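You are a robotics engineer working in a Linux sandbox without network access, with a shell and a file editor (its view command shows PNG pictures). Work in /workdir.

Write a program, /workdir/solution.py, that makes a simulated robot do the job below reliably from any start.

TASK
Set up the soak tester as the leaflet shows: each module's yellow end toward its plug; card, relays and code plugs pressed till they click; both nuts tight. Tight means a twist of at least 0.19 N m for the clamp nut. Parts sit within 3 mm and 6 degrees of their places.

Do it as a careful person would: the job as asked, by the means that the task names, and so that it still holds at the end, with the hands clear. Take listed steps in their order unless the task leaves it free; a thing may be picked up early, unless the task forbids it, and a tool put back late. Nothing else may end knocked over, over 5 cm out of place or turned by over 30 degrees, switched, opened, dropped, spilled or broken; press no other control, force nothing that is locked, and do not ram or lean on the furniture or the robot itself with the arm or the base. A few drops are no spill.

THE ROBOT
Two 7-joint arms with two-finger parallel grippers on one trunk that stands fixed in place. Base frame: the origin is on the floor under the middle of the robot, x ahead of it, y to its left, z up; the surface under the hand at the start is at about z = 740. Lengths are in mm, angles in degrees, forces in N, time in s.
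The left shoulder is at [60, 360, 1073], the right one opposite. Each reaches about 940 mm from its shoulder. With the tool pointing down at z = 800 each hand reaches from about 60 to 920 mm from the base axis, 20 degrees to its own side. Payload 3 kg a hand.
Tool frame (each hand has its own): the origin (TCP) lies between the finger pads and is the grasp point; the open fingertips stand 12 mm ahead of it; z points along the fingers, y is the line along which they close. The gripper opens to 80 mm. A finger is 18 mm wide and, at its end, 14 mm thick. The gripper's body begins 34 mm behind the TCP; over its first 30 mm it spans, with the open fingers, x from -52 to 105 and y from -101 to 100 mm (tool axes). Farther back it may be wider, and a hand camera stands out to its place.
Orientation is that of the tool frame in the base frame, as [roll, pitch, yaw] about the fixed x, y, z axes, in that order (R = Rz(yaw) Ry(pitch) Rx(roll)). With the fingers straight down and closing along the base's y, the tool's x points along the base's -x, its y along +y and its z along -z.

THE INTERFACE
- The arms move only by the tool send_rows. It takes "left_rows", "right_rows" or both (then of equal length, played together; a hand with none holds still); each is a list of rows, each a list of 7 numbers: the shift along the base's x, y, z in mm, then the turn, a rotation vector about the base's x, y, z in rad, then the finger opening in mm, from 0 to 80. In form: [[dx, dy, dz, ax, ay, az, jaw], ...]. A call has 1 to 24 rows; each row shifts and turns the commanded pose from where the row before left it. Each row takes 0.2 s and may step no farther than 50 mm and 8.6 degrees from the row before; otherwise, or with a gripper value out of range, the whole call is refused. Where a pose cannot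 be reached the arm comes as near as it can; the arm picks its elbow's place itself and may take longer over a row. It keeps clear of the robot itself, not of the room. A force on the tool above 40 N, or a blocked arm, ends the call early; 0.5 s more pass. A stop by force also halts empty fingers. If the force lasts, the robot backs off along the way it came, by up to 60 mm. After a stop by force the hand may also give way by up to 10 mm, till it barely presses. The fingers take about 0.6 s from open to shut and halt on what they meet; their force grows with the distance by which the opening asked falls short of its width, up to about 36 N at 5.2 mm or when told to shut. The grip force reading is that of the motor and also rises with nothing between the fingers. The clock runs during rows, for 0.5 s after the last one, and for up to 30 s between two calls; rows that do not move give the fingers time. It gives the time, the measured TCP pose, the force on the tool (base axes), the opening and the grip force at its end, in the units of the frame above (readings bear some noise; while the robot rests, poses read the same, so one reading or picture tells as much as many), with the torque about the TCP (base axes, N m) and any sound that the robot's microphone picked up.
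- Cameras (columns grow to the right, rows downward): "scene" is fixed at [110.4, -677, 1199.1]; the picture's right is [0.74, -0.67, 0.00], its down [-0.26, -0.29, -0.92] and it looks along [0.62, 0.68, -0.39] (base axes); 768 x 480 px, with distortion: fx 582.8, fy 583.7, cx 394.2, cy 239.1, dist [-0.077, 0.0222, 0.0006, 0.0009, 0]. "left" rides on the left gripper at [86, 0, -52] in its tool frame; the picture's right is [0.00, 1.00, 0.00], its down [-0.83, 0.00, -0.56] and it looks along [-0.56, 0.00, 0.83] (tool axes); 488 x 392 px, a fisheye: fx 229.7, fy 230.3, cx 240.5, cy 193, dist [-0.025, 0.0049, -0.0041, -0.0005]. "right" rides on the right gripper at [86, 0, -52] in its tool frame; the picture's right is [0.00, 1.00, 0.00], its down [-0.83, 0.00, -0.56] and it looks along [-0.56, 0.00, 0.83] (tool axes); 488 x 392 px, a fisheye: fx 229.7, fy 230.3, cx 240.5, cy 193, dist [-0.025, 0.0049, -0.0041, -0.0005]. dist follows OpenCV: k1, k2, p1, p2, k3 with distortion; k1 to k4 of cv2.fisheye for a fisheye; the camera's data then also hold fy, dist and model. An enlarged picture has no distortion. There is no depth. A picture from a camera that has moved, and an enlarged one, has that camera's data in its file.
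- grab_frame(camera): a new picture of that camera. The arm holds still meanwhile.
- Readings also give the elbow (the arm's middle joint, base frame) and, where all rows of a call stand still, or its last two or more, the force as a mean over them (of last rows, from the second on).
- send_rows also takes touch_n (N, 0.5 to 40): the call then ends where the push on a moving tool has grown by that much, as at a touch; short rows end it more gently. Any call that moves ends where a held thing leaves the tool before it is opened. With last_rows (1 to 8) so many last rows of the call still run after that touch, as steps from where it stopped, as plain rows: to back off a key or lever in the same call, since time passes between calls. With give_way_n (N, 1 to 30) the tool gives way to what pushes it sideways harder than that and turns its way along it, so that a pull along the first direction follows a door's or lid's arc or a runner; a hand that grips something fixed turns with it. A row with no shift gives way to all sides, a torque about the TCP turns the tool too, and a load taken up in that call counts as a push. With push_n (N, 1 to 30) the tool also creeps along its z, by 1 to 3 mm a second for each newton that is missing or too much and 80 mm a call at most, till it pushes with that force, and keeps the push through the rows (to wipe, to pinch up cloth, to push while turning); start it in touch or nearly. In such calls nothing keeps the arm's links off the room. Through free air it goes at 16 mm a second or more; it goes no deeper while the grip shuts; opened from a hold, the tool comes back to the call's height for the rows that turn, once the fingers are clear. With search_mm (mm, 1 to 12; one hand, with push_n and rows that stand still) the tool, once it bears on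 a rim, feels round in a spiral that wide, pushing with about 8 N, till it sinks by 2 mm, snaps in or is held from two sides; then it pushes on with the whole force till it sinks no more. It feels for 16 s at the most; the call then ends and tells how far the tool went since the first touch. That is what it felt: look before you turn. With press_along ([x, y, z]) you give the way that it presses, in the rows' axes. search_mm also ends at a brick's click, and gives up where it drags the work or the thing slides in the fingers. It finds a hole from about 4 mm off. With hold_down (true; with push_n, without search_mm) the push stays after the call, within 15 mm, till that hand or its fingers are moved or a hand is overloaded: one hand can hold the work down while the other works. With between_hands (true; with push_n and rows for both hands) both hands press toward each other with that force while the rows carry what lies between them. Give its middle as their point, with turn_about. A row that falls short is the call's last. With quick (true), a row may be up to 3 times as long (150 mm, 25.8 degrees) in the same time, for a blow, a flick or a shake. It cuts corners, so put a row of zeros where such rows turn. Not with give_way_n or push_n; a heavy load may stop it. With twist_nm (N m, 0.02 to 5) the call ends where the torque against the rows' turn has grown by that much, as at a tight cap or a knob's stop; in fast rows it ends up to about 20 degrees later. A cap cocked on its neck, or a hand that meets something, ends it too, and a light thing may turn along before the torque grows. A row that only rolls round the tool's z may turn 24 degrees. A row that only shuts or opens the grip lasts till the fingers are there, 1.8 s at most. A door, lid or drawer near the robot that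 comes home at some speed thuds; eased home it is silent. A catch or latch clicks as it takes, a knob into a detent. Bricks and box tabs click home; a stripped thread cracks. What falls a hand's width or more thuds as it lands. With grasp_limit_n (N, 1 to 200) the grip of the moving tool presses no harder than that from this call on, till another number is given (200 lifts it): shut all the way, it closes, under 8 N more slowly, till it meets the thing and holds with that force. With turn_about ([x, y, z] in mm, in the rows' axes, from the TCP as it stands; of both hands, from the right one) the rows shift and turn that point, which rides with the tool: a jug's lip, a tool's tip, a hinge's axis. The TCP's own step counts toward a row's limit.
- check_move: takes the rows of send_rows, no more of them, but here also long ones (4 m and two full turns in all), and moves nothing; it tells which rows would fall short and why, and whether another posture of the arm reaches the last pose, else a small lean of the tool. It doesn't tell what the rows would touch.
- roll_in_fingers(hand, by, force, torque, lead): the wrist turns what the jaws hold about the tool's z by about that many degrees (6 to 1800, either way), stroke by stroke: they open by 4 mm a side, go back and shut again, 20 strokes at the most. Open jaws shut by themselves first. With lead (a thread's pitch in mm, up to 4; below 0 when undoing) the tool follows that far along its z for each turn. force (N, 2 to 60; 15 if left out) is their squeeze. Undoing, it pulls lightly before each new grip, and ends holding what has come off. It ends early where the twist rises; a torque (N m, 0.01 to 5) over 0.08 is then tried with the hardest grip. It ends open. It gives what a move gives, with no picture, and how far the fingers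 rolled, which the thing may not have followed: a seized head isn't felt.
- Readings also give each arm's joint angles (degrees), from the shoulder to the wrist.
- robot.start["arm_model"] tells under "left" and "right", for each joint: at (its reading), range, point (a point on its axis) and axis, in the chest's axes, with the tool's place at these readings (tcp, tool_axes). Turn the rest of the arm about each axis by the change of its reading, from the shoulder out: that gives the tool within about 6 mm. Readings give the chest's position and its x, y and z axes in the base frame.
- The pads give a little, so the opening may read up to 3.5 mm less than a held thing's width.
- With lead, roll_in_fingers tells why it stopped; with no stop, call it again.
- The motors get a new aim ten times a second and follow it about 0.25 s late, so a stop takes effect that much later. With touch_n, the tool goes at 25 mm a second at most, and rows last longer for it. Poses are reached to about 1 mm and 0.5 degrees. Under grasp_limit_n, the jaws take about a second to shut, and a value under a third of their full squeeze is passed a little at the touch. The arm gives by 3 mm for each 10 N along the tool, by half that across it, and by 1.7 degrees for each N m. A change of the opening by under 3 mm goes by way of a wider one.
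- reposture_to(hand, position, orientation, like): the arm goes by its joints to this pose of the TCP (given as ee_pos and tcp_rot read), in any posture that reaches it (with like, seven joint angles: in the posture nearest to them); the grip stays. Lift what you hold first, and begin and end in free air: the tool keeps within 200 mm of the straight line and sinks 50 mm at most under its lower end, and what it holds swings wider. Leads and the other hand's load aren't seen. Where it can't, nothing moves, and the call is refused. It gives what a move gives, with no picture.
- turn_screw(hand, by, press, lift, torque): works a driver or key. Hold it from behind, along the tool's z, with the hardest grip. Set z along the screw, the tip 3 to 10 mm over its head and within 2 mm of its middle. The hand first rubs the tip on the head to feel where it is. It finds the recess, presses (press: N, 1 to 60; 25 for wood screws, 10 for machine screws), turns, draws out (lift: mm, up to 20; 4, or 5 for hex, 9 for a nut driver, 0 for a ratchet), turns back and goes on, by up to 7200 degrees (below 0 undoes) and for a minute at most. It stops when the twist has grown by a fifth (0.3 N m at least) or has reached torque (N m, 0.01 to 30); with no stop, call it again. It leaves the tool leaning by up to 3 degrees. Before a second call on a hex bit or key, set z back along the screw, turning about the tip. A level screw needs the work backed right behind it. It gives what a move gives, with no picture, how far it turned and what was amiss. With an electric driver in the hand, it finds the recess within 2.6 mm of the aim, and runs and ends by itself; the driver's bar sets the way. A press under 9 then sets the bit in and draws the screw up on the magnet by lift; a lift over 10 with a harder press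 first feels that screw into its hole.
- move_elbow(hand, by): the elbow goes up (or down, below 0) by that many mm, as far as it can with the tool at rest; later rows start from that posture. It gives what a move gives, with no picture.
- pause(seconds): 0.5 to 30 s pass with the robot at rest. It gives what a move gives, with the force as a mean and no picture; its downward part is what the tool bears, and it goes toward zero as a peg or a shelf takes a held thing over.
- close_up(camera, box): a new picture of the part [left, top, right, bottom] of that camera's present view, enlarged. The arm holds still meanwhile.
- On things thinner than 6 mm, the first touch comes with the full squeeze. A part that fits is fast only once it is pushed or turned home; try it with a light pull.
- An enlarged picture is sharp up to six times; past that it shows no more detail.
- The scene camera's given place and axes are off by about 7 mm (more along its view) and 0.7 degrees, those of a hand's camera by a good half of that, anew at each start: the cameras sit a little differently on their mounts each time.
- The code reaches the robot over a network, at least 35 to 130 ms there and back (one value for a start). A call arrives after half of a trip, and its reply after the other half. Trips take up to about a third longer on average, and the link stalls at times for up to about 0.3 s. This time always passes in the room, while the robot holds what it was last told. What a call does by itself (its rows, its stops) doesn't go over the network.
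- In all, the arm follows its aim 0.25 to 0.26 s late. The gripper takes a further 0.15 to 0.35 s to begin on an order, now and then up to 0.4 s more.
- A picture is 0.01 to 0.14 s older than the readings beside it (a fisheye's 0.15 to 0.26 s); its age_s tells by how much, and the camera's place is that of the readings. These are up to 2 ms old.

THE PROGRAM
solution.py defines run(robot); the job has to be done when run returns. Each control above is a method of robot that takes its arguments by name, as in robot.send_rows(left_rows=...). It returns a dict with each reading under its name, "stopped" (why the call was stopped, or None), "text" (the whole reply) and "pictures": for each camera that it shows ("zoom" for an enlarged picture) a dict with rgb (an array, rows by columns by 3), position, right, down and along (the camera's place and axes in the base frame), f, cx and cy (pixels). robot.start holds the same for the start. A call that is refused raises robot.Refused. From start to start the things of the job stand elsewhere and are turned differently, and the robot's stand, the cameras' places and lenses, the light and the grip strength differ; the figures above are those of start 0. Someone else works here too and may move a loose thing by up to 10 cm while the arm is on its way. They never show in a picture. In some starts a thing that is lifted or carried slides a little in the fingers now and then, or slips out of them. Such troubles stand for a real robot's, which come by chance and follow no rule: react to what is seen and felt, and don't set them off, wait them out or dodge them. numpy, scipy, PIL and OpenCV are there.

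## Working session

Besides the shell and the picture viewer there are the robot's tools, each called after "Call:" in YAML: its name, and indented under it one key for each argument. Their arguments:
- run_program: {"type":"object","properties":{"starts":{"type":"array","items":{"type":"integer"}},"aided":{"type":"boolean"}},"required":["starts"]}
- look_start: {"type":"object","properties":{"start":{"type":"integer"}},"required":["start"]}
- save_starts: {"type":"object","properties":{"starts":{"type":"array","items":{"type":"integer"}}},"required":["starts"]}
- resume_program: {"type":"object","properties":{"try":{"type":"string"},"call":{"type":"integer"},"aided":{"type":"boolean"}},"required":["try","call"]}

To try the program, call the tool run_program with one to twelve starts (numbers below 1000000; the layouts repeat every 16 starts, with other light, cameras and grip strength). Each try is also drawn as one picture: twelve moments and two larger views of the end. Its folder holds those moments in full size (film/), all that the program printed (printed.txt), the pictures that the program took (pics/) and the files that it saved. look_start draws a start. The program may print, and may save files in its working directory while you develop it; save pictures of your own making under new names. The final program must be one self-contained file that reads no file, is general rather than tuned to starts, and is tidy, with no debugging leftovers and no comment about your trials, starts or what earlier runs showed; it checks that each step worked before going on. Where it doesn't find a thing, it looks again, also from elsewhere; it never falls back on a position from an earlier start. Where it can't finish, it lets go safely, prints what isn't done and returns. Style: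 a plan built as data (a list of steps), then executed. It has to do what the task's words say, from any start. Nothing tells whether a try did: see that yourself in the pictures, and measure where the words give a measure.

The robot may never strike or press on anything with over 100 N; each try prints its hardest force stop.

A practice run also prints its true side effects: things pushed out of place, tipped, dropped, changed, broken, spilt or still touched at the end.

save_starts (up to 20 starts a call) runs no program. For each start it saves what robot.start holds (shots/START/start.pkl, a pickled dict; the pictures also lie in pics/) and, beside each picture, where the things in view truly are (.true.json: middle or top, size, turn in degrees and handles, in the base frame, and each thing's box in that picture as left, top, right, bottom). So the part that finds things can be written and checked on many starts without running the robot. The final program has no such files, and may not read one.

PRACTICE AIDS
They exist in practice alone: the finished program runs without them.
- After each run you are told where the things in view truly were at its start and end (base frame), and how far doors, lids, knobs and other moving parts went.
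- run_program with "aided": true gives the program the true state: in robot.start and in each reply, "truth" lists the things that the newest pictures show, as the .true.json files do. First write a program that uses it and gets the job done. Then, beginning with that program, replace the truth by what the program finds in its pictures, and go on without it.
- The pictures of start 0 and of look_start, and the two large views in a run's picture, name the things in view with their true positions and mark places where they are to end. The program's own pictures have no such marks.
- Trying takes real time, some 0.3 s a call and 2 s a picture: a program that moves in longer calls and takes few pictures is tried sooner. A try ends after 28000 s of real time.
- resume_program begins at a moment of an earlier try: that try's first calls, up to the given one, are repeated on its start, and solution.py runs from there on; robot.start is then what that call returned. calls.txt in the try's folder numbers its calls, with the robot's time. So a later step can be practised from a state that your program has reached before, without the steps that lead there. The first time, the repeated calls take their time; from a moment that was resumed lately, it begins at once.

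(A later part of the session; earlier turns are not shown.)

```bash
cd /workdir; cat src/a_base.py src/b_tester.py
```

```text
"""Sets up the soak tester: sockets, modules, card, relays, code plugs, clamp bar and nuts.

Lengths are in mm and angles in degrees; poses are 4 x 4 matrices. Once an arm has found the tester
it works in the tester's frame: on the circuit board, in the middle of the row of sockets, with x
toward the card slot and y to the left. A part's frame lies in the middle of its underside and is
parallel to the tester's when the part is seated.
"""
from collections import defaultdict
from contextlib import suppress
from dataclasses import dataclass, replace
from functools import cache
from itertools import combinations, islice, product
from math import acos, asin, atan2, cos, degrees, hypot, sin

import cv2
import numpy as np
from scipy.ndimage import gaussian_filter1d
from scipy.optimize import least_squares
from scipy.spatial import ConvexHull
from scipy.spatial.transform import Rotation


class Trouble(Exception):
    """A step went wrong in a way that another attempt may mend."""


class OutOfReach(Trouble):
    """An arm fell short of a pose."""


# ---------------------------------------------------------------- geometry

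def shift(x=0.0, y=0.0, z=0.0):
    pose = np.eye(4)
    pose[:3, 3] = x, y, z
    return pose


def turn(x=0.0, y=0.0, z=0.0):
    """The pose for a rotation vector in degrees."""
    pose = np.eye(4)
    pose[:3, :3] = cv2.Rodrigues(np.radians([x, y, z]))[0]
    return pose


def nudge(v):
    return shift(*v[:3]) @ turn(*v[3:6])


def inverse(pose):
    return np.linalg.inv(pose)


def apply(pose, points):
    return np.asarray(points, float) @ pose[:3, :3].T + pose[:3, 3]


def turn_of(pose):
    return np.degrees(Rotation.from_matrix(pose[:3, :3]).as_rotvec())


def wrap(angle, middle=0.0, period=360.0):
    return (angle - middle + period / 2) % period - period / 2 + middle


def yaw_of(pose):
    return np.degrees(np.arctan2(pose[1, 0] - pose[0, 1], pose[0, 0] + pose[1, 1]))


def tilt_of(pose):
    return np.degrees(np.arccos(np.clip(pose[2, 2], -1, 1)))


def gap(a, b):
    return np.linalg.norm(a[:3, 3] - b[:3, 3])


def angle_between(a, b):
    return np.linalg.norm(turn_of(inverse(a) @ b))


def rect(x, y, sx, sy):
    return np.array([[-1, -1], [1, -1], [1, 1], [-1, 1]]) * [sx / 2, sy / 2] + [x, y]


def circle(x, y, diameter, n=24):
    a = np.arange(n) * 2 * np.pi / n
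    return np.c_[np.cos(a), np.sin(a)] * diameter / 2 + [x, y]


def prism(outline, *heights):
    return np.vstack([np.c_[outline, np.full(len(outline), float(z))] for z in heights])


@dataclass
class Box:
    """A solid block; its upright edges may be rounded."""
    pose: np.ndarray
    half: np.ndarray
    radius: float = 0.0

    def at(self, pose):
        return Box(pose @ self.pose, self.half, self.radius)

    def corners(self):
        return apply(self.pose, np.array(list(product((-1, 1), repeat=3))) * self.half)

    def local(self, points):
        return (points - self.pose[:3, 3]) @ self.pose[:3, :3]

    def distance(self, points):
        """How far each point is outside the block; below zero within it."""
        q = np.abs(self.local(points)) - self.half + [self.radius, self.radius, 0]
        across = np.hypot(*np.maximum(q[:, :2], 0).T) + np.minimum(q[:, :2].max(1), 0) - self.radius
        return np.hypot(np.maximum(across, 0), np.maximum(q[:, 2], 0)) + np.minimum(np.maximum(across, q[:, 2]), 0)

    def entry(self, eye, points, grow):
        """Where each ray from the eye enters the block, as a share of the way to its point."""
        start = self.local(eye)
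        way = self.local(points) - start + 1e-9
        half = np.maximum(self.half + grow - np.array([0.2, 0.2, 0]) * self.radius, 0.1)
        a, b = (-half - start) / way, (half - start) / way
        near, far = np.minimum(a, b).max(1), np.maximum(a, b).min(1)
        return np.where((near < far) & (near > 0), near, np.inf)


def block(x, y, sx, sy, low, high):
    return Box(shift(x, y, (low + high) / 2), np.array([sx, sy, high - low]) / 2)


def post(x, y, diameter, low, high):
    return Box(shift(x, y, (low + high) / 2), np.array([diameter, diameter, high - low]) / 2, diameter / 2)


# ---------------------------------------------------------------- the hand

DOWN = np.diag([-1.0, 1.0, -1.0, 1.0])
MOUNT = np.array([[0, -0.82667, -0.56269, 86.3], [1, 0, 0, 0], [0, -0.56269, 0.82667, -51.5], [0, 0, 0, 1]])
TIP = 12.0
PALM = [block(0, 0, 42, 204, -120, -34), block(-41.5, 0, 23, 36, -82, -44), block(93, 0, 38, 36, -84, -46)]
WRIST = post(0, 0, 100, -210, -115)


def tool_pose(position, yaw=0.0, lean=0.0):
    """Fingers down, turned by yaw; a positive lean swings them away from the camera's side."""
    return shift(*position) @ turn(z=yaw) @ turn(y=-lean) @ DOWN


def fingers(opening):
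    """The blocks of both fingers in the tool's frame: the pad, and the shank that slants outward."""
    steps = ((18, 0, 14.5, -6, TIP), (21, 0, 20, -16, -6), (21, 4, 26.5, -34, -16))
    return [block(0, side * (opening + inner + outer) / 2, width, outer - inner, low, high)
            for side in (-1, 1) for width, inner, outer, low, high in steps]


# ---------------------------------------------------------------- pictures

class View:
    """A picture, with the poses of its camera and of the hand that carries it."""

    def __init__(self, picture, arm):
        self.data = picture
        self.gain = arm.gain  #DBG
        self.rgb = np.asarray(picture['rgb'], np.float32) * np.asarray(arm.gain, np.float32)
        u, _, vt = np.linalg.svd(np.stack([picture['right'], picture['down'], picture['along']], 1))
        given = shift(*picture['position'])
        given[:3, :3] = u @ vt
        self.given = inverse(arm.frame) @ given
        self.camera = self.given @ arm.correction
        self.tool = self.given @ inverse(MOUNT)
        self.opening = float(arm.reading('width'))
        self.size = np.array(self.rgb.shape[1::-1])
        self._tones, self._colours = {}, None

    @property
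    def eye(self):
        return self.camera[:3, 3]

    def project(self, points, camera=None):
        camera = self.camera if camera is None else camera
        p = (np.atleast_2d(points) - camera[:3, 3]) @ camera[:3, :3]
        d = self.data
        if d.get('model') == 'fisheye':
            r = np.maximum(np.hypot(p[:, 0], p[:, 1]), 1e-9)
            t = np.minimum(np.arctan2(r, p[:, 2]), 1.5)
            scale = t * np.polyval([*d['dist'][::-1], 1], t * t) / r
        else:
            scale = 1 / np.maximum(p[:, 2], 1.0)
        return p[:, :2] * scale[:, None] * [d['f'], d.get('fy', d['f'])] + [d['cx'], d['cy']]

    def on_level(self, pixels, z):
        """The points at height z that these pixels show."""
        d = self.data
        q = (np.atleast_2d(pixels) - [d['cx'], d['cy']]) / [d['f'], d.get('fy', d['f'])]
        if d.get('model') == 'fisheye':
            t = r = np.maximum(np.hypot(*q.T), 1e-9)
            for _ in range(4):
                t = r / np.polyval([*d['dist'][::-1], 1], t * t)
            q = q * (np.tan(np.minimum(t, 1.5)) / r)[:, None]
        rays = np.c_[q, np.ones(len(q))] @ self.camera[:3, :3].T
        return self.eye + rays * ((z - self.eye[2]) / np.minimum(rays[:, 2], -1e-3))[:, None]

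    def inside(self, pixels, margin=0.0):
        return np.all((pixels >= margin) & (pixels <= self.size - 1 - margin), axis=-1)

    def pixels_per_mm(self, point):
        p = (point - self.eye) @ self.camera[:3, :3]
        return self.data['f'] / max(np.linalg.norm(p) if self.data.get('model') == 'fisheye' else p[2], 1.0)

    def hand(self):
        return [box.at(self.tool) for box in fingers(self.opening) + PALM[:1]]

    def tone(self, weights):
        if weights not in self._tones:
            self._tones[weights] = self.rgb @ np.array(weights, np.float32)
        return self._tones[weights]

    def colour(self, name):
        """A mask of the pixels that have this colour; the bench is mid grey."""
        if self._colours is None:
            hue, chroma, value = cv2.split(cv2.cvtColor(cv2.GaussianBlur(self.rgb, (0, 0), 0.8), cv2.COLOR_RGB2HSV))
            hue, lit = wrap(hue, 150), value > 45
            cell = max(1.0, 4 * self.pixels_per_mm(self.on_level(self.size / 2, 0)[0]))
            coarse = cv2.resize(np.minimum(value, 255).astype(np.uint8), None, fx=1 / cell, fy=1 / cell)
            around = cv2.resize(cv2.medianBlur(coarse, 15), value.shape[::-1])
            self._colours = {
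                'red': (np.abs(hue + 2) < 11) & (chroma > 0.42) & lit,
                'orange': (np.abs(hue - 19) < 10) & (chroma > 0.42) & lit,
                'tan': (np.abs(hue - 39) < 11) & (chroma > 0.2) & (chroma < 0.6) & (value > 65),
                'yellow': (np.abs(hue - 47) < 11) & (chroma > 0.52) & lit,
                'gold': cv2.dilate(np.uint8((np.abs(hue - 42) < 15) & (chroma > 0.3) & lit), np.ones((7, 7))),
                'green': (np.abs(hue - 140) < 35) & (chroma > 0.3) & (value > 25),
                'blue': (np.abs(hue - 218) < 20) & (chroma > 0.42) & (value > 30),
                'black': (value < 58) & (chroma * value < 22),
                'steel': (chroma * value < 26) & ((value < 55) | (hue < 100) & (chroma > 0.06) & (value < 0.97 * around)),
                'white': cv2.morphologyEx(np.uint8((value > 1.22 * around) & (chroma < 0.17)), cv2.MORPH_OPEN,
                                          cv2.getStructuringElement(cv2.MORPH_ELLIPSE, (int(cell) | 1,) * 2))}
        return self._colours[name].astype(np.uint8)

    def covered(self, boxes):
        """A mask of the pixels that these blocks cover."""
        mask = np.zeros(self.rgb.shape[:2], np.uint8)
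        for box in boxes:
            corners = box.corners()
            if ((corners - self.eye) @ self.camera[:3, 2]).max() > 20:
                cv2.fillConvexPoly(mask, cv2.convexHull(np.clip(self.project(corners), -9999, 9999).astype(np.int32)), 1)
        return mask

    def profiles(self, weights, pixels, normals, offsets, half_width=2.0):
        """The tone along each normal, averaged over a short stretch of the edge."""
        along = normals[:, ::-1] * [-1, 1]
        side = np.linspace(-half_width, half_width, 5)
        q = (pixels[:, None, None] + normals[:, None, None] * offsets[:, None, None]
             + along[:, None, None] * side[:, None]).astype(np.float32).reshape(len(pixels), -1, 2)
        values = cv2.remap(self.tone(weights), q[..., 0], q[..., 1], cv2.INTER_LINEAR,
                           borderMode=cv2.BORDER_REPLICATE)
        return values.reshape(len(pixels), len(offsets), -1).mean(2)

    def flat(self, plane, xs, ys):
        """The picture laid flat on a plane's x-y grid, and where on that grid it shows anything."""
        x, y = np.meshgrid(xs, ys, indexing='ij')
        q = self.project(apply(plane, np.c_[x.ravel(), y.ravel(), np.zeros(x.size)]))
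        q = np.clip(q, -50, 2000).astype(np.float32).reshape(*x.shape, 2)
        return cv2.remap(self.rgb, q[..., 0], q[..., 1], cv2.INTER_LINEAR), self.inside(q, 1)


def peaks(response, offsets):
    """For each row: the offset of the highest value, that value, and whether it is a true peak."""
    rows = np.arange(len(response))
    i = np.clip(response.argmax(1), 1, len(offsets) - 2)
    a, b, c = response[rows, i - 1], response[rows, i], response[rows, i + 1]
    true = (b >= a) & (b >= c)
    part = np.where(true, (a - c) / (2 * (a - 2 * b + c) - 1e-9), 0)
    return offsets[i] + part * (offsets[1] - offsets[0]), b, true


# ---------------------------------------------------------------- arms

SCATTER = 0.3
UPPER_ARM, FOREARM, FOREARM_DIP, WRIST_OFFSET, HAND_LENGTH = 326.6, 392.8, 0.2116, 88.0, 207.0
PARKING, POSTURE = (690, 550, 950), (-17, 28, 0, 98, 0, 54, -17)


class Arm:
    """One arm with its gripper and camera. Its poses are those that its camera's data give.

    Rows are steps from the commanded pose, which no reading tells: the aim is the estimate of it,
    and the doubt that estimate's variance. The tool comes to rest within SCATTER of it.
    """

    def __init__(self, robot, name):
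        self.robot, self.name = robot, name
        self.side = 1 if name == 'left' else -1
        self.frame, self.correction, self.gain = np.eye(4), np.eye(4), np.ones(3)
        self.shoulder = np.array([60.0, 360.0 * self.side, 1073.0])
        self.reply = robot.start
        self.jaw, self.overhang, self.heard, self.keeps_level = 80.0, 0.0, '', False
        self.bias, self.bias_count, self.mishaps = np.zeros(3), 0, []
        self.first_picture = robot.start['pictures'][name]
        self.view_of(self.first_picture)
        self.aim, self.doubt = self.pose, SCATTER ** 2

    def work_in(self, frame):
        """From now on poses are taken in this frame."""
        self.frame, self.aim = self.frame @ frame, inverse(frame) @ self.aim
        self.shoulder = apply(inverse(frame), self.shoulder)

    def reading(self, what):
        return np.array(self.reply[f'{self.name}_{what}'], float)

    @property
    def pose(self):
        pose = shift(*(self.reading('ee_pos') + self.bias))
        pose[:3, :3] = Rotation.from_euler('xyz', self.reading('tcp_rot'), degrees=True).as_matrix()
        return inverse(self.frame) @ pose

    def view_of(self, picture):
        view = View(picture, self)
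        self.bias_count = min(self.bias_count + 1, 12)
        self.bias = self.bias + self.frame[:3, :3] @ (view.tool - self.pose)[:3, 3] / self.bias_count
        return view

    def picture(self):
        return self.view_of(self.robot.grab_frame(camera=self.name)['pictures'][self.name])

    def lens(self, tool):
        """A stand-in view with this camera's lens, for telling where things will show."""
        view = View(self.first_picture, self)
        view.tool, view.camera = tool, tool @ MOUNT @ self.correction
        return view

    def close_up(self, points, margin=8.0):
        """An enlarged picture of these points."""
        lens = self.lens(self.pose)
        q = np.clip(lens.project(points), 0, lens.size)
        half = int(np.clip(np.ptp(q, axis=0).max() / 2 + margin, 41, 150))
        middle = np.clip((q.min(0) + q.max(0)) // 2, half, lens.size - half)
        box = [int(v) for v in (*(middle - half), *(middle + half))]
        return self.view_of(self.robot.close_up(camera=self.name, box=box)['pictures']['zoom'])

    def joints(self, pose):
        """With the elbow up at a pose: how far the wrist is from the shoulder, and its three angles."""
        along = pose[:3, 2]
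        flange = forearm = pose[:3, 3] - HAND_LENGTH * along - self.shoulder
        for _ in range(3):
            offset = forearm - forearm @ along * along
            x, y, z = flange - WRIST_OFFSET * offset / (hypot(*offset) + 1e-9)
            length, bearing = hypot(x, y, z), atan2(y, x)
            opening = acos(min((FOREARM ** 2 + length ** 2 - UPPER_ARM ** 2) / (2 * FOREARM * length), 1))
            rise = asin(z / length) - opening - FOREARM_DIP
            forearm = np.array([cos(rise) * cos(bearing), cos(rise) * sin(bearing), sin(rise)])
        under = along @ [sin(rise) * cos(bearing), sin(rise) * sin(bearing), -cos(rise)]
        roll = atan2(along @ [-sin(bearing), cos(bearing), 0], under)
        spin = self.side * atan2(-forearm @ pose[:3, 1], -forearm @ pose[:3, 0])
        return length, degrees(roll), degrees(acos(min(forearm @ along, 1))), wrap(degrees(spin), -45)

    def effort(self, pose):
        """What speaks against a pose: a stretched arm, a wrist that is straight or near its stops, and
        that something has gone wrong there before. It is infinite out of reach."""
        length, roll, bend, spin = self.joints(pose)
        if length > 709 or abs(roll) > 125 or bend < 12 or not -185 < spin < 105:
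            return np.inf
        excess = ((length - 700) / 6, (abs(roll) - 85) / 15, (30 - bend) / 5, (abs(spin + 40) - 125) / 10)
        return (sum(max(e, 0) ** 2 for e in excess)
                + 8 * sum(gap(pose, other) < 12 and angle_between(pose, other) < 12 for other in self.mishaps))

    def reaches(self, pose):
        return self.effort(pose) < np.inf

    def twist(self):
        """How far the elbow has worked its way round."""
        return abs(self.reading('joint angles')[2])

    def stroke(self, pose):
        """The turns about the vertical, from a pose, that make up the wrist's longest clockwise stroke."""
        middle = -58 * self.side - yaw_of(pose @ DOWN)
        return middle + np.linspace(125, -125, 22)

    def heading(self, pose):
        """The tool's yaw, counted so that it runs through the wrist's range without a jump."""
        _, _, bend, spin = self.joints(pose)
        return wrap(yaw_of(pose @ DOWN), self.side * (spin if bend > 12 else -50))

    def between(self, a, b, fractions):
        """Poses on the way from a to b; the wrist turns the way round that its range allows.

        The hand's lean swivels along with it if a load has to stay level.
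        """
        yaws, share = [self.heading(a), self.heading(b)], float(self.keeps_level)
        tilts = [turn_of(turn(z=-share * yaw) @ p @ DOWN @ turn(z=(share - 1) * yaw)) for p, yaw in zip((a, b), yaws)]
        ends = np.c_[[a[:3, 3], b[:3, 3]], tilts, yaws]
        return [shift(*v[:3]) @ turn(z=share * v[6]) @ turn(*v[3:6]) @ turn(z=(1 - share) * v[6]) @ DOWN
                for v in (ends[0] + (ends[1] - ends[0]) * f for f in fractions)]

    def path(self, goals, step):
        """Poses through the goals in turn, with a soft start and stop on the longer legs."""
        poses, start = [], self.aim
        for goal in goals:
            way = self.between(start, goal, np.linspace(0, 1, 5))
            angle = sum(angle_between(p, q) for p, q in zip(way, way[1:]))
            n = int(np.ceil(max(gap(start, goal) / step, angle / 7.5, 1)))
            sizes = np.r_[0.4, np.ones(n), 0.4] if step > 10 and n > 1 else np.ones(n)
            poses += self.between(start, goal, np.cumsum(sizes) / sizes.sum())
            start = goal
        return poses

    def command(self, name, **arguments):
        try:
            self.reply = getattr(self.robot, name)(**arguments)
        except self.robot.Refused as refusal:
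            raise Trouble(f'a move was refused: {refusal}') from None
        self.heard += str(self.reply.get('heard', ''))

    def restart(self):
        """After a stop the robot goes on from where the tool stands."""
        self.aim, self.doubt = self.pose, SCATTER ** 2

    def play(self, poses, **options):
        """Sends the poses as rows. Returns why they were stopped, or None."""
        axes = self.frame[:3, :3]
        for first in range(0, len(poses), 24):
            batch = poses[first:first + 24]
            rows = [np.r_[axes @ (b - a)[:3, 3], axes @ np.radians(turn_of(b @ inverse(a))), self.jaw]
                    for a, b in zip([self.aim, *batch], batch)]
            self.command('send_rows', **{f'{self.name}_rows': (np.round(rows, 6) + 0.0).tolist()}, **options)
            self.aim = batch[-1]
            if self.reply['stopped'] or 'out of reach' in self.reply['text']:
                self.restart()
                return self.reply['stopped'] or 'out of reach'
        return None

    def move(self, *goals, step=40.0, jaw=None, **options):
        """Goes through free air and comes to rest; the readings then refine the aim."""
        self.jaw = self.jaw if jaw is None else float(np.clip(jaw, 0, 80))
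        self.doubt += 0.005 + 0.3 * min(gap(self.aim, goals[-1]) / 200, 1)
        poses = self.path(goals, step)
        stopped = self.play(poses + poses[-1:] * 2, **options)
        if stopped:
            raise (OutOfReach if stopped == 'out of reach' else Trouble)(f'the {self.name} arm was stopped: {stopped}')
        if np.linalg.norm(self.reading('wrist_force')) < 4:
            share = self.doubt / (self.doubt + SCATTER ** 2) if gap(self.aim, self.pose) < 2 else 1
            self.aim, self.doubt = self.between(self.aim, self.pose, [share])[0], share * SCATTER ** 2

    def feel(self, depth, force, step=1.0):
        """Goes straight down by depth or until the push has grown by force, and eases the push.

        Tells whether it met something.
        """
        start, doubt = self.aim, self.doubt
        n = int(np.ceil(max(depth, step) / step))
        stopped = self.play([shift(z=-depth * (k + 1) / n) @ start for k in range(n)], touch_n=force)
        if stopped and 'as much as was asked' not in stopped:
            raise Trouble(f'the {self.name} arm was stopped: {stopped}')
        here = shift(z=self.pose[2, 3] - start[2, 3]) @ start
        if stopped:
            self.aim, self.doubt = here, doubt
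        elif here[2, 3] > self.aim[2, 3] + 1.2:
            self.play([here, here])
        return self.aim is here

    def set_jaw(self, opening):
        self.jaw, self.keeps_level = float(np.clip(opening, 0, 80)), False
        self.play([self.aim] * 5)
        return float(self.reading('width'))


# ---------------------------------------------------------------- the tester and the cameras' mounts

BENCH = -13.8
BENCH_Z = 740.0
CHANNELS = (72.0, 24.0, -24.0, -72.0)
OUTLINE = (47.6, 33.65)
CIRCUIT = rect(10, 0, 140, 204)
PINS = ((18, -11.5), (-18, 11.5))
PLUG_X, RELAY_X, SLOT_X, STUD_X, STUD_Y, STUD_TOP = -42.0, 40.0, 66.0, 8.0, 122.0, 42.0
LEAFLET_WIDTH = 420.0
CALIBRATION = ((30, 180, 0, 5), (130, 90, 0, 0), (30, 85, 0, 30), (-80, 90, 0, 15), (-30, 85, 45, 25), (10, 85, 90, 8),
               (80, 85, 45, -5), (120, 90, 0, 25), (30, 85, -30, 14), (50, 85, -60, 0))
PLATE = block(10, 0, 148, 280, BENCH, 0)
TESTER = ([PLATE, block(SLOT_X, 0, 10.7, 74, 0, 10)]
          + [post(STUD_X, y, 8, 0, STUD_TOP) for y in (STUD_Y, -STUD_Y)]
          + [block(PLUG_X, y, 6, 8, 0, 6.7) for y in CHANNELS]
          + [block(RELAY_X, y, 6, 14, 0, 6.7) for y in CHANNELS]
          + [post(x, y + dy, 4, 0, 7.2) for y in CHANNELS for x, dy in PINS])
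BARE_METAL = [block(10, y, 148, 38, BENCH, 0) for y in (121, -121)] + [block(-62, 0, 4, 280, BENCH, 0), *TESTER[2:4]]


def outline_samples():
    """Points on the four white outlines that are printed on the board, with the lines' directions."""
    points, tangents = [], []
    for y in CHANNELS:
        for t in np.linspace(-0.42, 0.42, 10):
            for s in (-0.5, 0.5):
                points += [[t * OUTLINE[0], y + s * OUTLINE[1], 0], [s * OUTLINE[0], y + t * OUTLINE[1], 0]]
                tangents += [[1, 0, 0], [0, 1, 0]]
    return np.array(points), np.array(tangents, float)


def bench_gain(view):
    """The gains of red, green and blue that make the bench mid grey."""
    rgb, seen = view.flat(shift(z=BENCH_Z), np.arange(570, 900, 5.0), np.arange(-450, 400, 5.0))
    return 110 / np.median(rgb[seen], axis=0)


def find_tester(view):
    """The tester's rough pose in the base frame from its green board, or None."""
    xs, ys = np.arange(450, 1050, 2.0), np.arange(-500, 500, 2.0)
    rgb, _ = view.flat(shift(z=BENCH_Z - BENCH), xs, ys)
    green = (rgb[..., 1] > 1.25 * rgb[..., 0]) & (rgb[..., 1] > 1.1 * rgb[..., 2])
    green = cv2.morphologyEx(green.astype(np.uint8), cv2.MORPH_CLOSE, np.ones((5, 5), np.uint8))
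    for contour in cv2.findContours(green, cv2.RETR_EXTERNAL, cv2.CHAIN_APPROX_SIMPLE)[0]:
        (col, row), (long, short), angle = cv2.minAreaRect(contour)
        if long < short:
            long, short, angle = short, long, angle + 90
        if abs(2 * long - 204) < 20 and abs(2 * short - 140) < 20:
            middle = shift(xs[0] + 2 * row, ys[0] + 2 * col, BENCH_Z - BENCH)
            return middle @ turn(z=wrap(-angle, 0, 180)) @ shift(-CIRCUIT[:, 0].mean())
    return None


def match_outlines(view):
    """The shift of the tester in its plane by which the outlines cover the lines in the view."""
    xs, ys = np.arange(-42, 42, 0.5), np.arange(-107, 107, 0.5)
    rgb, seen = view.flat(np.eye(4), xs, ys)
    lines = cv2.morphologyEx(rgb[..., 0], cv2.MORPH_TOPHAT, np.ones((5, 5), np.uint8))
    lines = cv2.GaussianBlur(np.minimum(lines, 40) * seen, (0, 0), 1.5)
    pattern = np.zeros(lines.shape, np.float32)
    for y in CHANNELS:
        corners = (rect(0, y, *OUTLINE) - [xs[0], ys[0]])[:, ::-1] * 2
        cv2.polylines(pattern, [np.round(corners).astype(np.int32)], True, 1.0)
    match = cv2.matchTemplate(lines, pattern[30:-30, 30:-30], cv2.TM_CCOEFF)
    row, col = np.unravel_index(match.argmax(), match.shape)
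    return shift((row - 30) / 2, (col - 30) / 2)


def measure_outlines(view):
    """Points of the outlines, the pixels at which the view shows them, and the lines' normals there."""
    points, tangents = outline_samples()
    tester = match_outlines(view)
    scale = view.pixels_per_mm(tester[:3, 3])
    for reach in (2.5, 1.2, 0.7):
        pixels = view.project(apply(tester, points))
        normals = (view.project(apply(tester, points + tangents)) - pixels)[:, ::-1] * [-1, 1]
        normals /= np.linalg.norm(normals, axis=1)[:, None]
        offsets = np.arange(-reach * scale - 5, reach * scale + 5, 0.25)
        red = view.profiles((1, 0, 0), pixels, normals, offsets, 1.5 * scale)
        ridge = gaussian_filter1d(red, 4, axis=1) - gaussian_filter1d(red, 10, axis=1)
        offset, height, good = peaks(ridge[:, 16:-16], offsets[16:-16])
        good &= (height > 2.5) & view.inside(pixels, 8)
        found = pixels + normals * offset[:, None]

        def misses(v, at=tester):
            return ((view.project(apply(at @ nudge(v), points)) - found) * normals).sum(1)

        v = least_squares(lambda v: np.r_[misses(v)[good], 0.1 * v], np.zeros(6), loss='soft_l1', f_scale=0.4).x
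        tester = tester @ nudge(v)
    good &= np.abs(misses(v)) < 0.7
    return points[good], found[good], normals[good]


def solve_mount(sightings):
    """The camera's offset on its mount and the tester's pose that explain all the sightings.

    Each picture's given place is allowed a small error of its own. Also tells how large those are.
    """
    def misses(v):
        correction, tester = nudge(v[:6]), nudge(v[6:12])
        rows = [((view.project(apply(tester, points), shift(*error) @ view.given @ correction) - pixels) * normals)
                .sum(1) / view.pixels_per_mm(tester[:3, 3])
                for (view, (points, pixels, normals)), error in zip(sightings, v[12:].reshape(-1, 3))]
        return np.concatenate(rows + [0.02 * v[:3], 0.2 * v[3:6], 0.5 * v[9:11], v[12:]])

    v = least_squares(misses, np.zeros(12 + 3 * len(sightings)), loss='soft_l1', f_scale=0.3).x
    return nudge(v[:6]), nudge(v[6:12]), np.linalg.norm(v[12:].reshape(-1, 3), axis=1)


def calibrate(arm):
    """Looks at the outlines from several places and angles, to learn the camera's true place."""
    sightings = []
    for aside, distance, yaw, lean in CALIBRATION:
        for back in range(0, 150, 5):
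            pose = tool_pose([-back, arm.side * (aside + back / 4), 0], -arm.side * yaw, lean) @ shift(z=-distance)
            if arm.joints(pose)[0] < 705:
                break
        arm.move(pose, step=30, jaw=80)
        view = arm.close_up(prism(rect(0, arm.side * np.clip(aside, -24, 24), 48, 130), 0))
        found = measure_outlines(view)
        if len(found[0]) >= 40:
            sightings.append((view, found))
    while len(sightings) >= 7:
        correction, tester, errors = solve_mount(sightings)
        if errors.max() < 1.2:
            break
        del sightings[errors.argmax()]
    else:
        raise Trouble('the outlines on the board are not clear to see')
    arm.correction = correction
    arm.work_in(tester)
    log(arm.name, arm.frame[:3, 3], turn_of(arm.frame), arm.correction[:3, 3], turn_of(arm.correction), errors.round(1), len(sightings))  #DBG


def gauge_fingers(arm):
    """Touches a bare spot of the board, to learn how far the fingertips reach past where they seem."""
    spot = tool_pose([PLUG_X, 48 * arm.side, TIP + 4])
    arm.move(shift(z=55) @ spot, jaw=0)
    arm.move(spot, step=15)
    if not arm.feel(9, 2.5, step=0.4):
        raise Trouble('the board is not where it was seen')
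    arm.overhang = arm.pose[2, 3] - TIP
    arm.move(shift(z=60) @ spot, step=20)
    log('overhang', round(arm.overhang, 2))  #DBG


def find_leaflet(views):
    """A leaning wall on the line along which the leaflet stands on the bench, or None."""
    xs, ys = np.arange(110, 330, 2.0), np.arange(-450, 550, 4.0)
    points = []
    for view in views:
        bench, seen = view.flat(shift(z=BENCH), xs - 200, ys)
        grey = np.median(bench[seen])
        rgb, seen = view.flat(shift(z=BENCH), xs, ys)
        white = ((rgb.min(2) > 1.25 * grey) & seen).astype(np.uint8)
        white = cv2.morphologyEx(white, cv2.MORPH_OPEN, np.ones((4, 3), np.uint8))
        points += [(xs[column.argmax()], y) for y, column in zip(ys, white.T) if column.any()]
    if len(points) < 25:
        return None
    points, best = np.array(points), (0, None, None)
    for yaw in np.arange(-25, 25.1, 0.5):
        local = apply(turn(z=-yaw), prism(points, 0))
        near = np.abs(local[:, :1] - np.arange(110, 330, 2.0)) < 3.5
        on_line = local[near[:, near.sum(0).argmax()]]
        best = max(best, (len(on_line), yaw, on_line), key=lambda b: b[0])
    count, yaw, on_line = best
    if count < 25:
        return None
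    along = np.unique(on_line[:, 1].round())
    covered = np.abs(along[:, None] - along) < LEAFLET_WIDTH / 2
    along = along[covered[covered.sum(1).argmax()]]
    foot = turn(z=yaw) @ shift(np.median(on_line[:, 0]), (along[0] + along[-1]) / 2, BENCH) @ turn(y=15)
    return block(20, 0, 40, LEAFLET_WIDTH + 70, 0, 230).at(foot)
```

```bash
cd /workdir; cat src/c_parts.py src/c_strays.py
```

```text
# ---------------------------------------------------------------- the parts and how they look

WARM, COOL, ROSY, GREEN = (1, 0, -1), (-1, 0, 1), (1, -1, 0), (-1, 1.5, -0.5)
LIGHT, DARK = (0.4, 0.2, 0.4), (-0.34, -0.33, -0.33)
UP, UNDER = (0, 0, 1), (0, 0, -1)


@dataclass
class Shape:
    """A convex piece that is stronger in a tone than its surroundings; a flat one faces one way.

    One that stands out only because it is lit from above is of no use aslant or in the hand's shadow.
    """
    corners: np.ndarray
    tone: tuple
    colour: str = None
    facing: tuple = None
    lit: bool = False


@dataclass(eq=False)
class Kind:
    """A kind of part. It is first noticed as a patch of its colour, which its first shapes make up."""
    name: str
    size: tuple
    shapes: list
    solids: list = None
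    turns: tuple = (0, 180)
    patch_shapes: int = 1

    def __post_init__(self):
        self.patch = np.vstack([shape.corners for shape in self.shapes[:self.patch_shapes]])
        self.colour = next(shape.colour for shape in self.shapes if shape.colour)
        self.box = block(0, 0, *self.size[:2], 0, self.size[2])
        self.solids = self.solids or [self.box]

    def middle(self, pose):
        return apply(pose, self.box.pose[:3, 3])

    def corners(self, pose):
        return apply(pose, self.box.corners())


def chip(side, y):
    return Shape(np.c_[np.full(4, 1.8 * side), rect(y, 22, 16.1, 14.5)], DARK, 'black', (side, 0, 0))


def hollow(outline, z=0.0):
    return Shape(prism(outline, z), DARK, facing=UP if z else UNDER)


def plug(colour, tone):
    top = [Shape(prism(rect(0, 0, 11.4, 14.6), 16.8), LIGHT, facing=UP, lit=True)] if tone == LIGHT else []
    body = [Shape(prism(rect(0, 0, 11.1, 14.5), 0.1, 16.95), tone, colour),
            Shape(prism(rect(0, 0, 11.8, 15.2), 10.8, 15.6), tone), hollow(rect(0, 0, 6.6, 8.6))]
    return Kind(f'{colour} plug', (12, 15, 17), top + body)


SOCKET = Kind('socket', (46, 32, 11),
              [Shape(prism(rect(0, 0, 45.85, 31.85), 0.1, 10.9), WARM, 'tan')]
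              + [hollow(circle(x, y, 4.8, 12), 10.9) for x, y in PINS])
MODULE = Kind('module', (25, 15, 7),
              [Shape(prism(rect(0, 0, 25.2, 14.65), 0.1, 6.5), DARK, 'black'),
               Shape(prism(rect(-9.1, 0, 4, 10), 7.1), WARM, 'yellow', UP),
               Shape(prism(rect(6.4, 0, 8.8, 10.75), 8.6), LIGHT, 'white', UP)],
              [block(0, 0, 25, 15, 0, 7), block(6.5, 0, 9, 11.5, 6, 9)], turns=(0,))
CARD = Kind('card', (7, 60, 46),
            [Shape(prism(rect(0, 0, 1.6, 60.2), 7, 35), None, 'green'),
             Shape(prism(rect(0, 0, 1.0, 60.1), 0, 34.6), GREEN),
             Shape(prism(rect(0, 0, 1.7, 55), 1, 7), None, 'gold'),
             Shape(prism(rect(0, 0, 6.65, 59.1), 45.6), LIGHT, facing=UP, lit=True),
             Shape(prism(rect(0, 0, 6.7, 59.25), 34.25, 45.7), LIGHT, 'white')]
            + [chip(side, y) for side in (-1, 1) for y in (14, -14)],
            [block(0, 0, 7, 60, 34, 46), block(0, 0, 4, 59.4, 0, 34)])
RELAY = Kind('relay', (14, 22, 20),
             [Shape(prism(rect(0, 0, 13.75, 21.75), 0.1, 19.7), WARM, 'orange'),
              Shape(prism(rect(0, 0, 7.1, 14.1), 20), COOL, 'white', UP), hollow(rect(0, 0, 6.6, 14.6))])
PLUGS = [plug('yellow', WARM), plug('red', ROSY), plug('white', LIGHT), plug('blue', COOL)]
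BAR = Kind('clamp bar', (18, 268, 34),
           [Shape(prism(circle(0, y, 24), 0, 24), DARK, 'steel') for y in (STUD_Y, -STUD_Y)]
           + [Shape(prism(rect(0, 0, 18, 268), 24, 34), DARK, 'steel')]
           + [hollow(circle(0, y, 9.9, 16), 34) for y in (STUD_Y, -STUD_Y)],
           [block(0, 0, 18, 268, 24, 34)] + [post(0, y, 9, 17, 24) for y in CHANNELS]
           + [post(0, y, 24, 0, 24) for y in (STUD_Y, -STUD_Y)], patch_shapes=3)
NUT = Kind('nut', (26, 26, 15),
           [Shape(prism(circle(0, 0, 26.2), 4.7, 14.8), COOL, 'blue'), Shape(prism(circle(0, 0, 16), 0, 5), COOL, 'blue'),
            hollow(circle(0, 0, 8.7, 12), 15), hollow(circle(0, 0, 8.7, 12))],
           [post(0, 0, 26.4, 4.7, 15), post(0, 0, 16, 0, 5)], turns=tuple(range(0, 360, 15)))
KINDS = [BAR, SOCKET, MODULE, CARD, RELAY, NUT, *PLUGS]
HOLDER = block(0, 0, 36, 84, -6, 8)


# ---------------------------------------------------------------- finding and measuring parts

ON_BENCH = (6, 6, 0.3, 0.05, 0.05, 15)


def within(pixels, corners):
    """Which pixels lie inside the convex hull of the corners."""
    ring = cv2.convexHull(corners.astype(np.float32))[:, 0]
    normals = (np.roll(ring, -1, axis=0) - ring)[:, ::-1] * [1, -1]
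    return np.all(pixels @ normals.T < (ring * normals).sum(1), axis=1)


def outline_of(view, kind, shape, pose, solids):
    """Points along the visible outline of a shape, in the part's frame, and its normals in the picture."""
    corners = apply(pose, shape.corners)
    sight = view.eye - corners.mean(0)
    averted = not shape.tone or shape.facing and pose[:3, :3] @ shape.facing @ sight < 0.2 * np.linalg.norm(sight)
    if averted or shape.lit and (tilt_of(pose) > 30 or gap(view.tool, pose) < kind.size[2] + 45):
        return np.zeros((0, 3)), np.zeros((0, 2))
    pixels = view.project(corners)
    ring = cv2.convexHull(pixels.astype(np.float32), returnPoints=False).ravel()
    spacing = max(2.5, 0.9 * view.pixels_per_mm(corners.mean(0)), np.ptp(pixels, axis=0).max() / 60)
    points, tangents = [], []
    for i, j in zip(ring, np.roll(ring, -1)):
        n = int(np.ceil(np.linalg.norm(pixels[j] - pixels[i]) / spacing + 1e-6))
        edge = shape.corners[j] - shape.corners[i]
        points.append(shape.corners[i] + np.outer((np.arange(n) + 1) / (n + 1), edge))
        tangents.append(np.tile(edge / (np.linalg.norm(edge) + 1e-9), (n, 1)))
    points, tangents = np.vstack(points), np.vstack(tangents)
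    placed = apply(pose, points)
    seen = view.project(placed)
    normals = (view.project(apply(pose, points + 0.2 * tangents)) - seen)[:, ::-1] * [1, -1]
    normals /= np.linalg.norm(normals, axis=1)[:, None] + 1e-12
    clear = view.inside(seen, 6)
    if shape.tone == DARK:
        clear &= placed[:, 2] > BENCH + 2.5
    behind = np.inf if shape.tone == DARK and not shape.facing else 0.99
    for box in view.hand():
        clear &= box.entry(view.eye, placed, 0.6) >= behind
    for box in [*solids, *(own.at(pose) for own in kind.solids)]:
        clear &= box.entry(view.eye, placed, -0.5) >= 0.995
    for other in kind.shapes:
        if other is not shape and other.tone == shape.tone and not (other.facing or shape.facing):
            clear &= ~within(seen, view.project(apply(pose, other.corners)))
    return points[clear], normals[clear]


def edges_near(view, kind, pose, solids, reach):
    """The part's outline points, their normals, the nearest edges in the picture and which are clear."""
    scale = view.pixels_per_mm(pose[:3, 3])
    span = max(reach * scale, 2.0)
    offsets = np.arange(-span - 4, span + 4.1, 0.5)
    found = []
    for shape in kind.shapes:
        points, normals = outline_of(view, kind, shape, pose, solids)
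        if len(points):
            pixels = view.project(apply(pose, points))
            fall = -2 * gaussian_filter1d(view.profiles(shape.tone, pixels, normals, offsets), 2.4, axis=1, order=1)
            fall = np.sqrt(np.maximum(fall, 0)) * np.exp(-0.25 * (offsets / span) ** 2)
            offset, height, true = peaks(fall[:, 7:-7], offsets[7:-7])
            found.append((points, normals, pixels + normals * offset[:, None], true & (height > 1.3)))
    return [np.concatenate(column) for column in zip(*found)]


@dataclass
class Fit:
    """A measured pose, with the number of outline points that lie on edges there, and their share
    in all the views and in the last one."""
    pose: np.ndarray
    count: int = 0
    share: float = 0.0
    last_share: float = 0.0


def fit(views, kind, pose, spread=ON_BENCH, reaches=(4, 2, 1, 0.6), solids=(), axes=None):
    """Moves a part from the given pose until its outlines lie on the edges in the views.

    The spread tells how far the part may have shifted along and turned about the axes, which are
    level ones through its middle unless given.
    """
    axes = shift(*kind.middle(pose)) if axes is None else axes
    spread, v = np.array(spread, float), np.zeros(6)
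    solids = [box for box in solids if box.distance(axes[None, :3, 3])[0] < max(kind.size) / 2 + 60]

    def moved(change):
        return axes @ nudge(change) @ inverse(axes) @ pose

    def misses(change):
        at = moved(change)
        return np.concatenate([((view.project(apply(at, points)) - pixels) * normals).sum(1)
                               for view, points, normals, pixels, _ in found]) / scales

    for reach in reaches:
        found = [(view, edges_near(view, kind, moved(v), solids, reach)) for view in views]
        found = [(view, *edges) for view, edges in found if edges and len(edges[0]) >= 8]
        if not found:
            return Fit(pose)
        scales = np.concatenate([np.full(len(f[1]), f[0].pixels_per_mm(axes[:3, 3])) for f in found])
        clear, noise = np.concatenate([f[4] for f in found]), np.hypot(0.08, 0.3 / scales)
        miss, step = misses(v), np.zeros(6)
        slope = np.stack([(misses(v + 0.01 * e) - miss) / 0.01 for e in np.eye(6)], 1)
        for tolerance in np.array([1.0, 0.6, 0.4, 0.25, 0.25]) * reach:
            weight = clear / (1 + ((miss + slope @ step) / np.maximum(tolerance, noise)) ** 2) ** 2
            weight *= 16 * len(found) / len(miss) / noise ** 2
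            step = -np.linalg.solve(slope.T * weight @ slope + np.diag(spread ** -2),
                                    slope.T @ (weight * miss) + v / spread ** 2)
        v = v + step
    on_edge = clear & (np.abs(miss + slope @ step) < 0.3 + 0.6 / scales)
    return Fit(moved(v), int(on_edge.sum()), float(on_edge.mean()), float(on_edge[-len(found[-1][1]):].mean()))


def coloured(view, kind, pose):
    """The share of the part's patch that has the part's colour in the view."""
    hull = cv2.convexHull(np.clip(view.project(apply(pose, kind.patch)), -999, 999).astype(np.int32))
    mask = cv2.fillConvexPoly(np.zeros(view.rgb.shape[:2], np.uint8), hull, 1)
    return float((view.colour(kind.colour) & mask).sum() / max(mask.sum(), 1))


def hull_of(points):
    """The convex hull of points in a plane, and its centre."""
    hull = cv2.convexHull(np.asarray(points[:, :2], np.float32))
    m = cv2.moments(hull)
    return hull, (np.array([m['m10'], m['m01']]) / m['m00'] if m['m00'] else hull.mean((0, 1)))


def on_bench(point):
    return -245 < point[0] < 210 and abs(point[1]) < 580


def guesses(view, kind, level):
    """Rough poses of parts of a kind that stand at this level, from the patches of its colour."""
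    height, contours = level + kind.patch[:, 2].mean(), []
    for colour in [kind.colour] + ['black'] * (kind is BAR):
        mask = view.colour(colour) & ~view.covered(view.hand()[:-1] + BARE_METAL * (colour == 'steel'))
        mask = cv2.morphologyEx(mask, cv2.MORPH_CLOSE, np.ones((3, 3), np.uint8))
        contours += cv2.findContours(mask, cv2.RETR_EXTERNAL, cv2.CHAIN_APPROX_NONE)[0]
    for contour in contours:
        patch, middle = hull_of(view.on_level(contour[:, 0], height))
        _, sides, angle = cv2.minAreaRect(patch)
        if not (0.6 * max(kind.size[:2]) < max(sides) < np.linalg.norm(kind.size) + 35 and on_bench(middle)):
            continue
        best, most = None, 0.45
        for yaw in range(0, 180, 15):
            pose = shift(*middle, level) @ turn(z=angle + yaw)
            hull, centre = hull_of(view.on_level(view.project(apply(pose, kind.patch)), height))
            common = cv2.intersectConvexConvex(patch, (hull + middle - centre).astype(np.float32))[0]
            cover = common / (cv2.contourArea(patch) + cv2.contourArea(hull) - common + 1e-6)
            if cover > most:
                best, most = shift(*(middle - centre)) @ pose, cover
        if best is not None:
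            yield best


def distinct(fits, kind):
    """The fits that are of different parts, the clearest first."""
    best = []
    for f in sorted(fits, key=lambda f: -f.share ** 3 * f.count):
        if all(gap(f.pose, other.pose) > 0.8 * max(kind.size[:2]) for other in best):
            best.append(f)
    return best


def recognise(views, kind, level, solids=(), last_seen=()):
    """The parts of a kind that the views show standing at this level, the clearest first."""
    found = []
    spread = (6, 6, 0.5, 3, 3, 15) if kind is CARD else ON_BENCH
    for view in views:
        for guess in [*guesses(view, kind, level), *last_seen]:
            whole = kind is BAR or view.inside(view.project(kind.corners(guess)), 3).all()
            if not whole or any(f.share > 0.8 and gap(guess, f.pose) < 8 for f in found):
                continue
            flips = (0,) if len(kind.turns) > 1 else (0, 180)
            rough = [fit([view], kind, guess @ turn(z=flip), spread, (5, 3, 1.5), solids) for flip in flips]
            fine = fit(views, kind, max(rough, key=lambda f: f.count).pose, spread, (3, 1.5, 1), solids)
            middle = kind.middle(fine.pose)[None]
            if (fine.share > 0.62 and coloured(view, kind, fine.pose) > 0.25
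                    and all(box.distance(middle)[0] > 1 for box in solids)):
                found.append(fine)
    return distinct(found, kind)


# ---------------------------------------------------------------- parts that lie anyhow

def paint_of(kind, count=200):
    """Points all over the part, by their colour, each with its outward normal."""
    random, pieces = np.random.default_rng(0), [shape for shape in kind.shapes if shape.colour]
    hulls = [ConvexHull(np.vstack([shape.corners, shape.corners - 2.5 * np.array(shape.facing or (0, 0, 0))]))
             for shape in pieces]
    total, paint = sum(hull.area for hull in hulls), {}
    for shape, hull in zip(pieces, hulls):
        triangles = hull.points[hull.simplices]
        areas = np.linalg.norm(np.cross(*(triangles[:, 1:] - triangles[:, :1]).transpose(1, 0, 2)), axis=1)
        chosen = np.searchsorted(np.cumsum(areas), np.arange(0.5, count * hull.area / total) * 2 * total / count)
        chosen = np.minimum(chosen, len(areas) - 1)
        points = np.einsum('nk,nkd->nd', random.dirichlet((1, 1, 1), len(chosen)), triangles[chosen])
        normals = hull.equations[chosen, :3]
        bare = normals @ shape.facing > 0.5 if shape.facing else np.ones(len(points), bool)
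        for other in hulls:
            if other is not hull:
                bare &= (points @ other.equations[:, :3].T + other.equations[:, 3]).max(1) > 0
        paint[shape.colour] = np.vstack([paint.get(shape.colour, np.zeros((0, 6))), np.c_[points, normals][bare]])
    return paint


PAINT = {kind: paint_of(kind) for kind in KINDS}
GLEAMS = ('white', 'steel')
BAR_ROLLS = (0, 105, 180, 255)


def over_plate(point):
    return PLATE.distance(point[None] * [1, 1, 0])[0] < 1


def depth_in_ground(points):
    """How far each point is within the bench or the tester's plate."""
    inside = (PLATE.half - np.abs(points - PLATE.pose[:3, 3]))[..., :2].min(-1)
    return np.maximum(np.maximum(np.minimum(inside, -points[..., 2]), BENCH - points[..., 2]), 0)


def evidence(view, kind, point, known, solids):
    """For each of the part's colours a picture that speaks for or against the part showing there.

    It is near 0 where a known thing has that colour or may hide the part.
    """
    grid = np.mgrid[:view.size[1]:8, :view.size[0]:8][::-1].transpose(1, 2, 0) + 3.5
    level = view.on_level(grid.reshape(-1, 2), point[2])
    hidden = np.min([box.entry(view.eye, level, 0.5) for box in solids + view.hand()], axis=0) < 1
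    against = cv2.resize(0.7 * (hidden.reshape(grid.shape[:2]) - 1.0), view.size)
    return {colour: np.where(view.colour(colour), (1 - 0.9 * view.covered(known[colour]))
                             * (1 - 0.6 * view.covered(BARE_METAL * (colour in GLEAMS))), against).astype(np.float32)
            for colour in PAINT[kind]}


def paint_search(views, kind, point, known, solids):
    """Poses near a point at which the part covers as much of its colours in the views as it can."""
    random, middle = np.random.default_rng(0), kind.box.pose[:3, 3]
    pictures = [evidence(view, kind, point, known, solids) for view in views]

    def scores(turns, places, maps):
        total, axes = np.zeros(len(places)), turns.as_matrix().transpose(0, 2, 1)
        for colour, paint in PAINT[kind].items():
            points, normals = (paint[:, :3] - middle) @ axes + places[:, None], paint[:, 3:] @ axes
            total -= 0.3 * len(views) * np.maximum(depth_in_ground(points) - 0.5, 0).sum(1)
            for view, picture in zip(views, maps):
                sight = (view.eye - point) / np.linalg.norm(view.eye - point)
                q = view.project(points.reshape(-1, 3)).astype(np.float32).reshape(len(places), -1, 2)
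                total += (cv2.remap(picture[colour], q, None, cv2.INTER_LINEAR) * np.maximum(normals @ sight, 0)).sum(1)
        return total

    strides = np.maximum(np.array(kind.size) / 20, 0.8)
    twists = np.minimum(0.3 / np.maximum(np.roll(strides, 1), np.roll(strides, 2)), 0.15)
    turns, places = Rotation.random(1200, random_state=0), point
    if kind is BAR:
        rolls = np.outer(random.choice(BAR_ROLLS, 1200), (1, 0, 0))
        turns = Rotation.from_euler('yxz', rolls + random.normal(size=(1200, 3)) * [10, 4, 180], degrees=True)
        places = point + random.normal(size=(1200, 3)) * [20, 20, 0]
    places = places + turns.apply(random.normal(size=(1200, 3)) * 4 * strides)
    for size, rounds, keep in ((4, 8, 500), (2.5, 12, 200), (1.5, 20, 80), (0.7, 30, 80)):
        maps = [{colour: cv2.GaussianBlur(image, (0, 0), 0.4 * size * max(view.pixels_per_mm(point), 3))
                 for colour, image in picture.items()} for view, picture in zip(views, pictures)]
        best = scores(turns, places, maps)
        for _ in range(rounds):
            jolt = random.normal(size=(2, len(best), 3)) * size * random.uniform(0, 1, (2, len(best), 1))
            tried = turns * Rotation.from_rotvec(twists * jolt[0]), places + turns.apply(strides * jolt[1])
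            score = scores(*tried, maps)
            better = (score > best)[:, None]
            turns = Rotation.from_quat(np.where(better, tried[0].as_quat(), turns.as_quat()))
            places, best = np.where(better, tried[1], places), np.maximum(score, best)
        order = np.argsort(-best)[:keep]
        turns, places, best = turns[order], places[order], best[order]
    poses = []
    for v, place, score in zip(turns.as_rotvec(), places, best):
        pose = shift(*place) @ turn(*np.degrees(v)) @ shift(*-middle)
        if score > 0.6 * best[0] > 0 and not any(alike(kind, pose, other) for other in poses):
            poses.append(pose)
    return poses[:12]


def alike(kind, a, b):
    return any(angle_between(a @ turn(z=yaw), b) < 15 for yaw in kind.turns) and gap(a, b) < 5


def mix_ups(kind, pose):
    """The other ways in which the part would fill about the same space."""
    poses = [pose]
    for v in Rotation.create_group('O').as_rotvec(degrees=True):
        other = pose @ kind.box.pose @ turn(*v) @ inverse(kind.box.pose)
        if (np.abs(np.abs(turn(*v)[:3, :3]) @ kind.size - kind.size).max() < 3.5
                and not any(alike(kind, other, p) for p in poses)):
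            poses.append(other)
    return poses


def grounded(kind, pose):
    return shift(z=BENCH - apply(pose, SKINS[kind])[:, 2].min()) @ pose


def resting(kind, pose):
    """Poses near the given one in which the part lies on one of its faces, on the plate or the bench."""
    point = kind.middle(pose)
    ground = shift(z=-BENCH if over_plate(point) and kind is not BAR else 0)
    lies = [turn(z=yaw) @ lie for lie in (turn(), turn(x=90), turn(y=90)) for yaw in range(0, 180, 15)]
    lies = [shift(*-kind.middle(lie)) @ lie for lie in lies]
    if kind is BAR:
        along = turn(z=np.degrees(np.arctan2(-pose[0, 1], pose[1, 1])))
        lies = [along @ shift(x) @ turn(y=roll) @ inverse(kind.box.pose) for x in (-14, -7, 0, 7, 14) for roll in BAR_ROLLS]
    return [ground @ grounded(kind, shift(*point) @ lie) for lie in lies]


def levelled(kind, pose):
    """The pose after the part has tipped about its middle onto the face that it would come to lie on."""
    faces = [turn(y=roll)[2, :3] for roll in {CARD: (90, 270), BAR: BAR_ROLLS}.get(kind, ())] or [*np.eye(3), *-np.eye(3)]
    up = pose[:3, :3] @ max(faces, key=lambda axis: pose[2, :3] @ axis)
    slant = np.degrees(np.cross(up, UP) / np.sinc(np.arccos(min(up[2], 1)) / np.pi))
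    return shift(*kind.middle(pose)) @ turn(*slant) @ shift(*-kind.middle(pose)) @ pose


def locate(views, kind, point, known, solids):
    """The pose of a part that lies anyhow near a point, or None. Its edges tell which way up it is."""
    def best_of(poses, so_far=Fit(shift(*point))):
        fits = [fit(views, kind, pose, (3, 3, 3, 8, 8, 8), (4, 2, 1, 0.6, 0.4), solids) for pose in poses]
        fits = [found for found in fits if depth_in_ground(apply(found.pose, SKINS[kind])).max() < 3]
        log('  locate', kind.name, *[f'{f.count}/{f.share:.2f}/{tilt_of(f.pose):.0f}' for f in sorted(fits, key=lambda f: -f.count * f.share ** 2)[:2]], end='')  #DBG
        return max([so_far, *fits], key=lambda found: found.count * found.share ** 2)

    poses = paint_search(views, kind, point, known, solids)
    found = best_of(poses)
    found = best_of(mix_ups(kind, found.pose)[1:], found)
    if poses and found.share < 0.8:
        found = best_of(mix_ups(kind, best_of(resting(kind, poses[0])).pose), found)
    if found.share < 0.55:
        return None
    pose = min((found.pose @ turn(z=yaw) for yaw in (range(90) if kind is NUT else [0])), key=lambda p: abs(p[2, 1]))
    flat = fit(views, kind, levelled(kind, pose), (3, 3, 3, 0.01, 0.01, 8), (2, 1, 0.6, 0.4), solids)
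    lies_flat = kind is not CARD and angle_between(pose, levelled(kind, pose)) < 15 and flat.count > 0.88 * found.count
    return flat.pose if lies_flat else pose


def odd_patches(views, kind, known):
    """Points where the views show a patch of a part's main colours that no known thing accounts for.

    Each comes with a measure of how unlike the part it is; one on bare metal may be a mere gleam.
    """
    area = np.prod(sorted(kind.size)[1:]) * (0.3 if kind is CARD else 0.8)
    for view, colour in product(views, ('green', 'white') if kind is CARD else [kind.colour]):
        scale = view.pixels_per_mm(view.on_level(view.size / 2, 0)[0])
        explained = cv2.dilate(view.covered(known[colour] + view.hand()[:-1]), np.ones((int(2 * scale) * 2 + 1,) * 2))
        mask = cv2.morphologyEx(view.colour(colour) & ~explained, cv2.MORPH_OPEN, np.ones((int(scale) * 2 + 1,) * 2))
        count, labels, stats, middles = cv2.connectedComponentsWithStats(mask)
        on_metal = np.bincount(labels.ravel(), view.covered(BARE_METAL).ravel(), count) * (colour in GLEAMS)
        for pixels, gleaming, middle in zip(stats[1:, 4], on_metal[1:], middles[1:]):
            point = view.on_level(middle, 9)[0]
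            if not over_plate(point):
                point = view.on_level(middle, BENCH + 8)[0]
            unlike = abs(np.log(pixels / view.pixels_per_mm(point) ** 2 / area))
            if on_bench(point) and unlike < 2.3:
                yield point, unlike + 2 * gleaming / pixels + 2 * (point[0] < -215)
```

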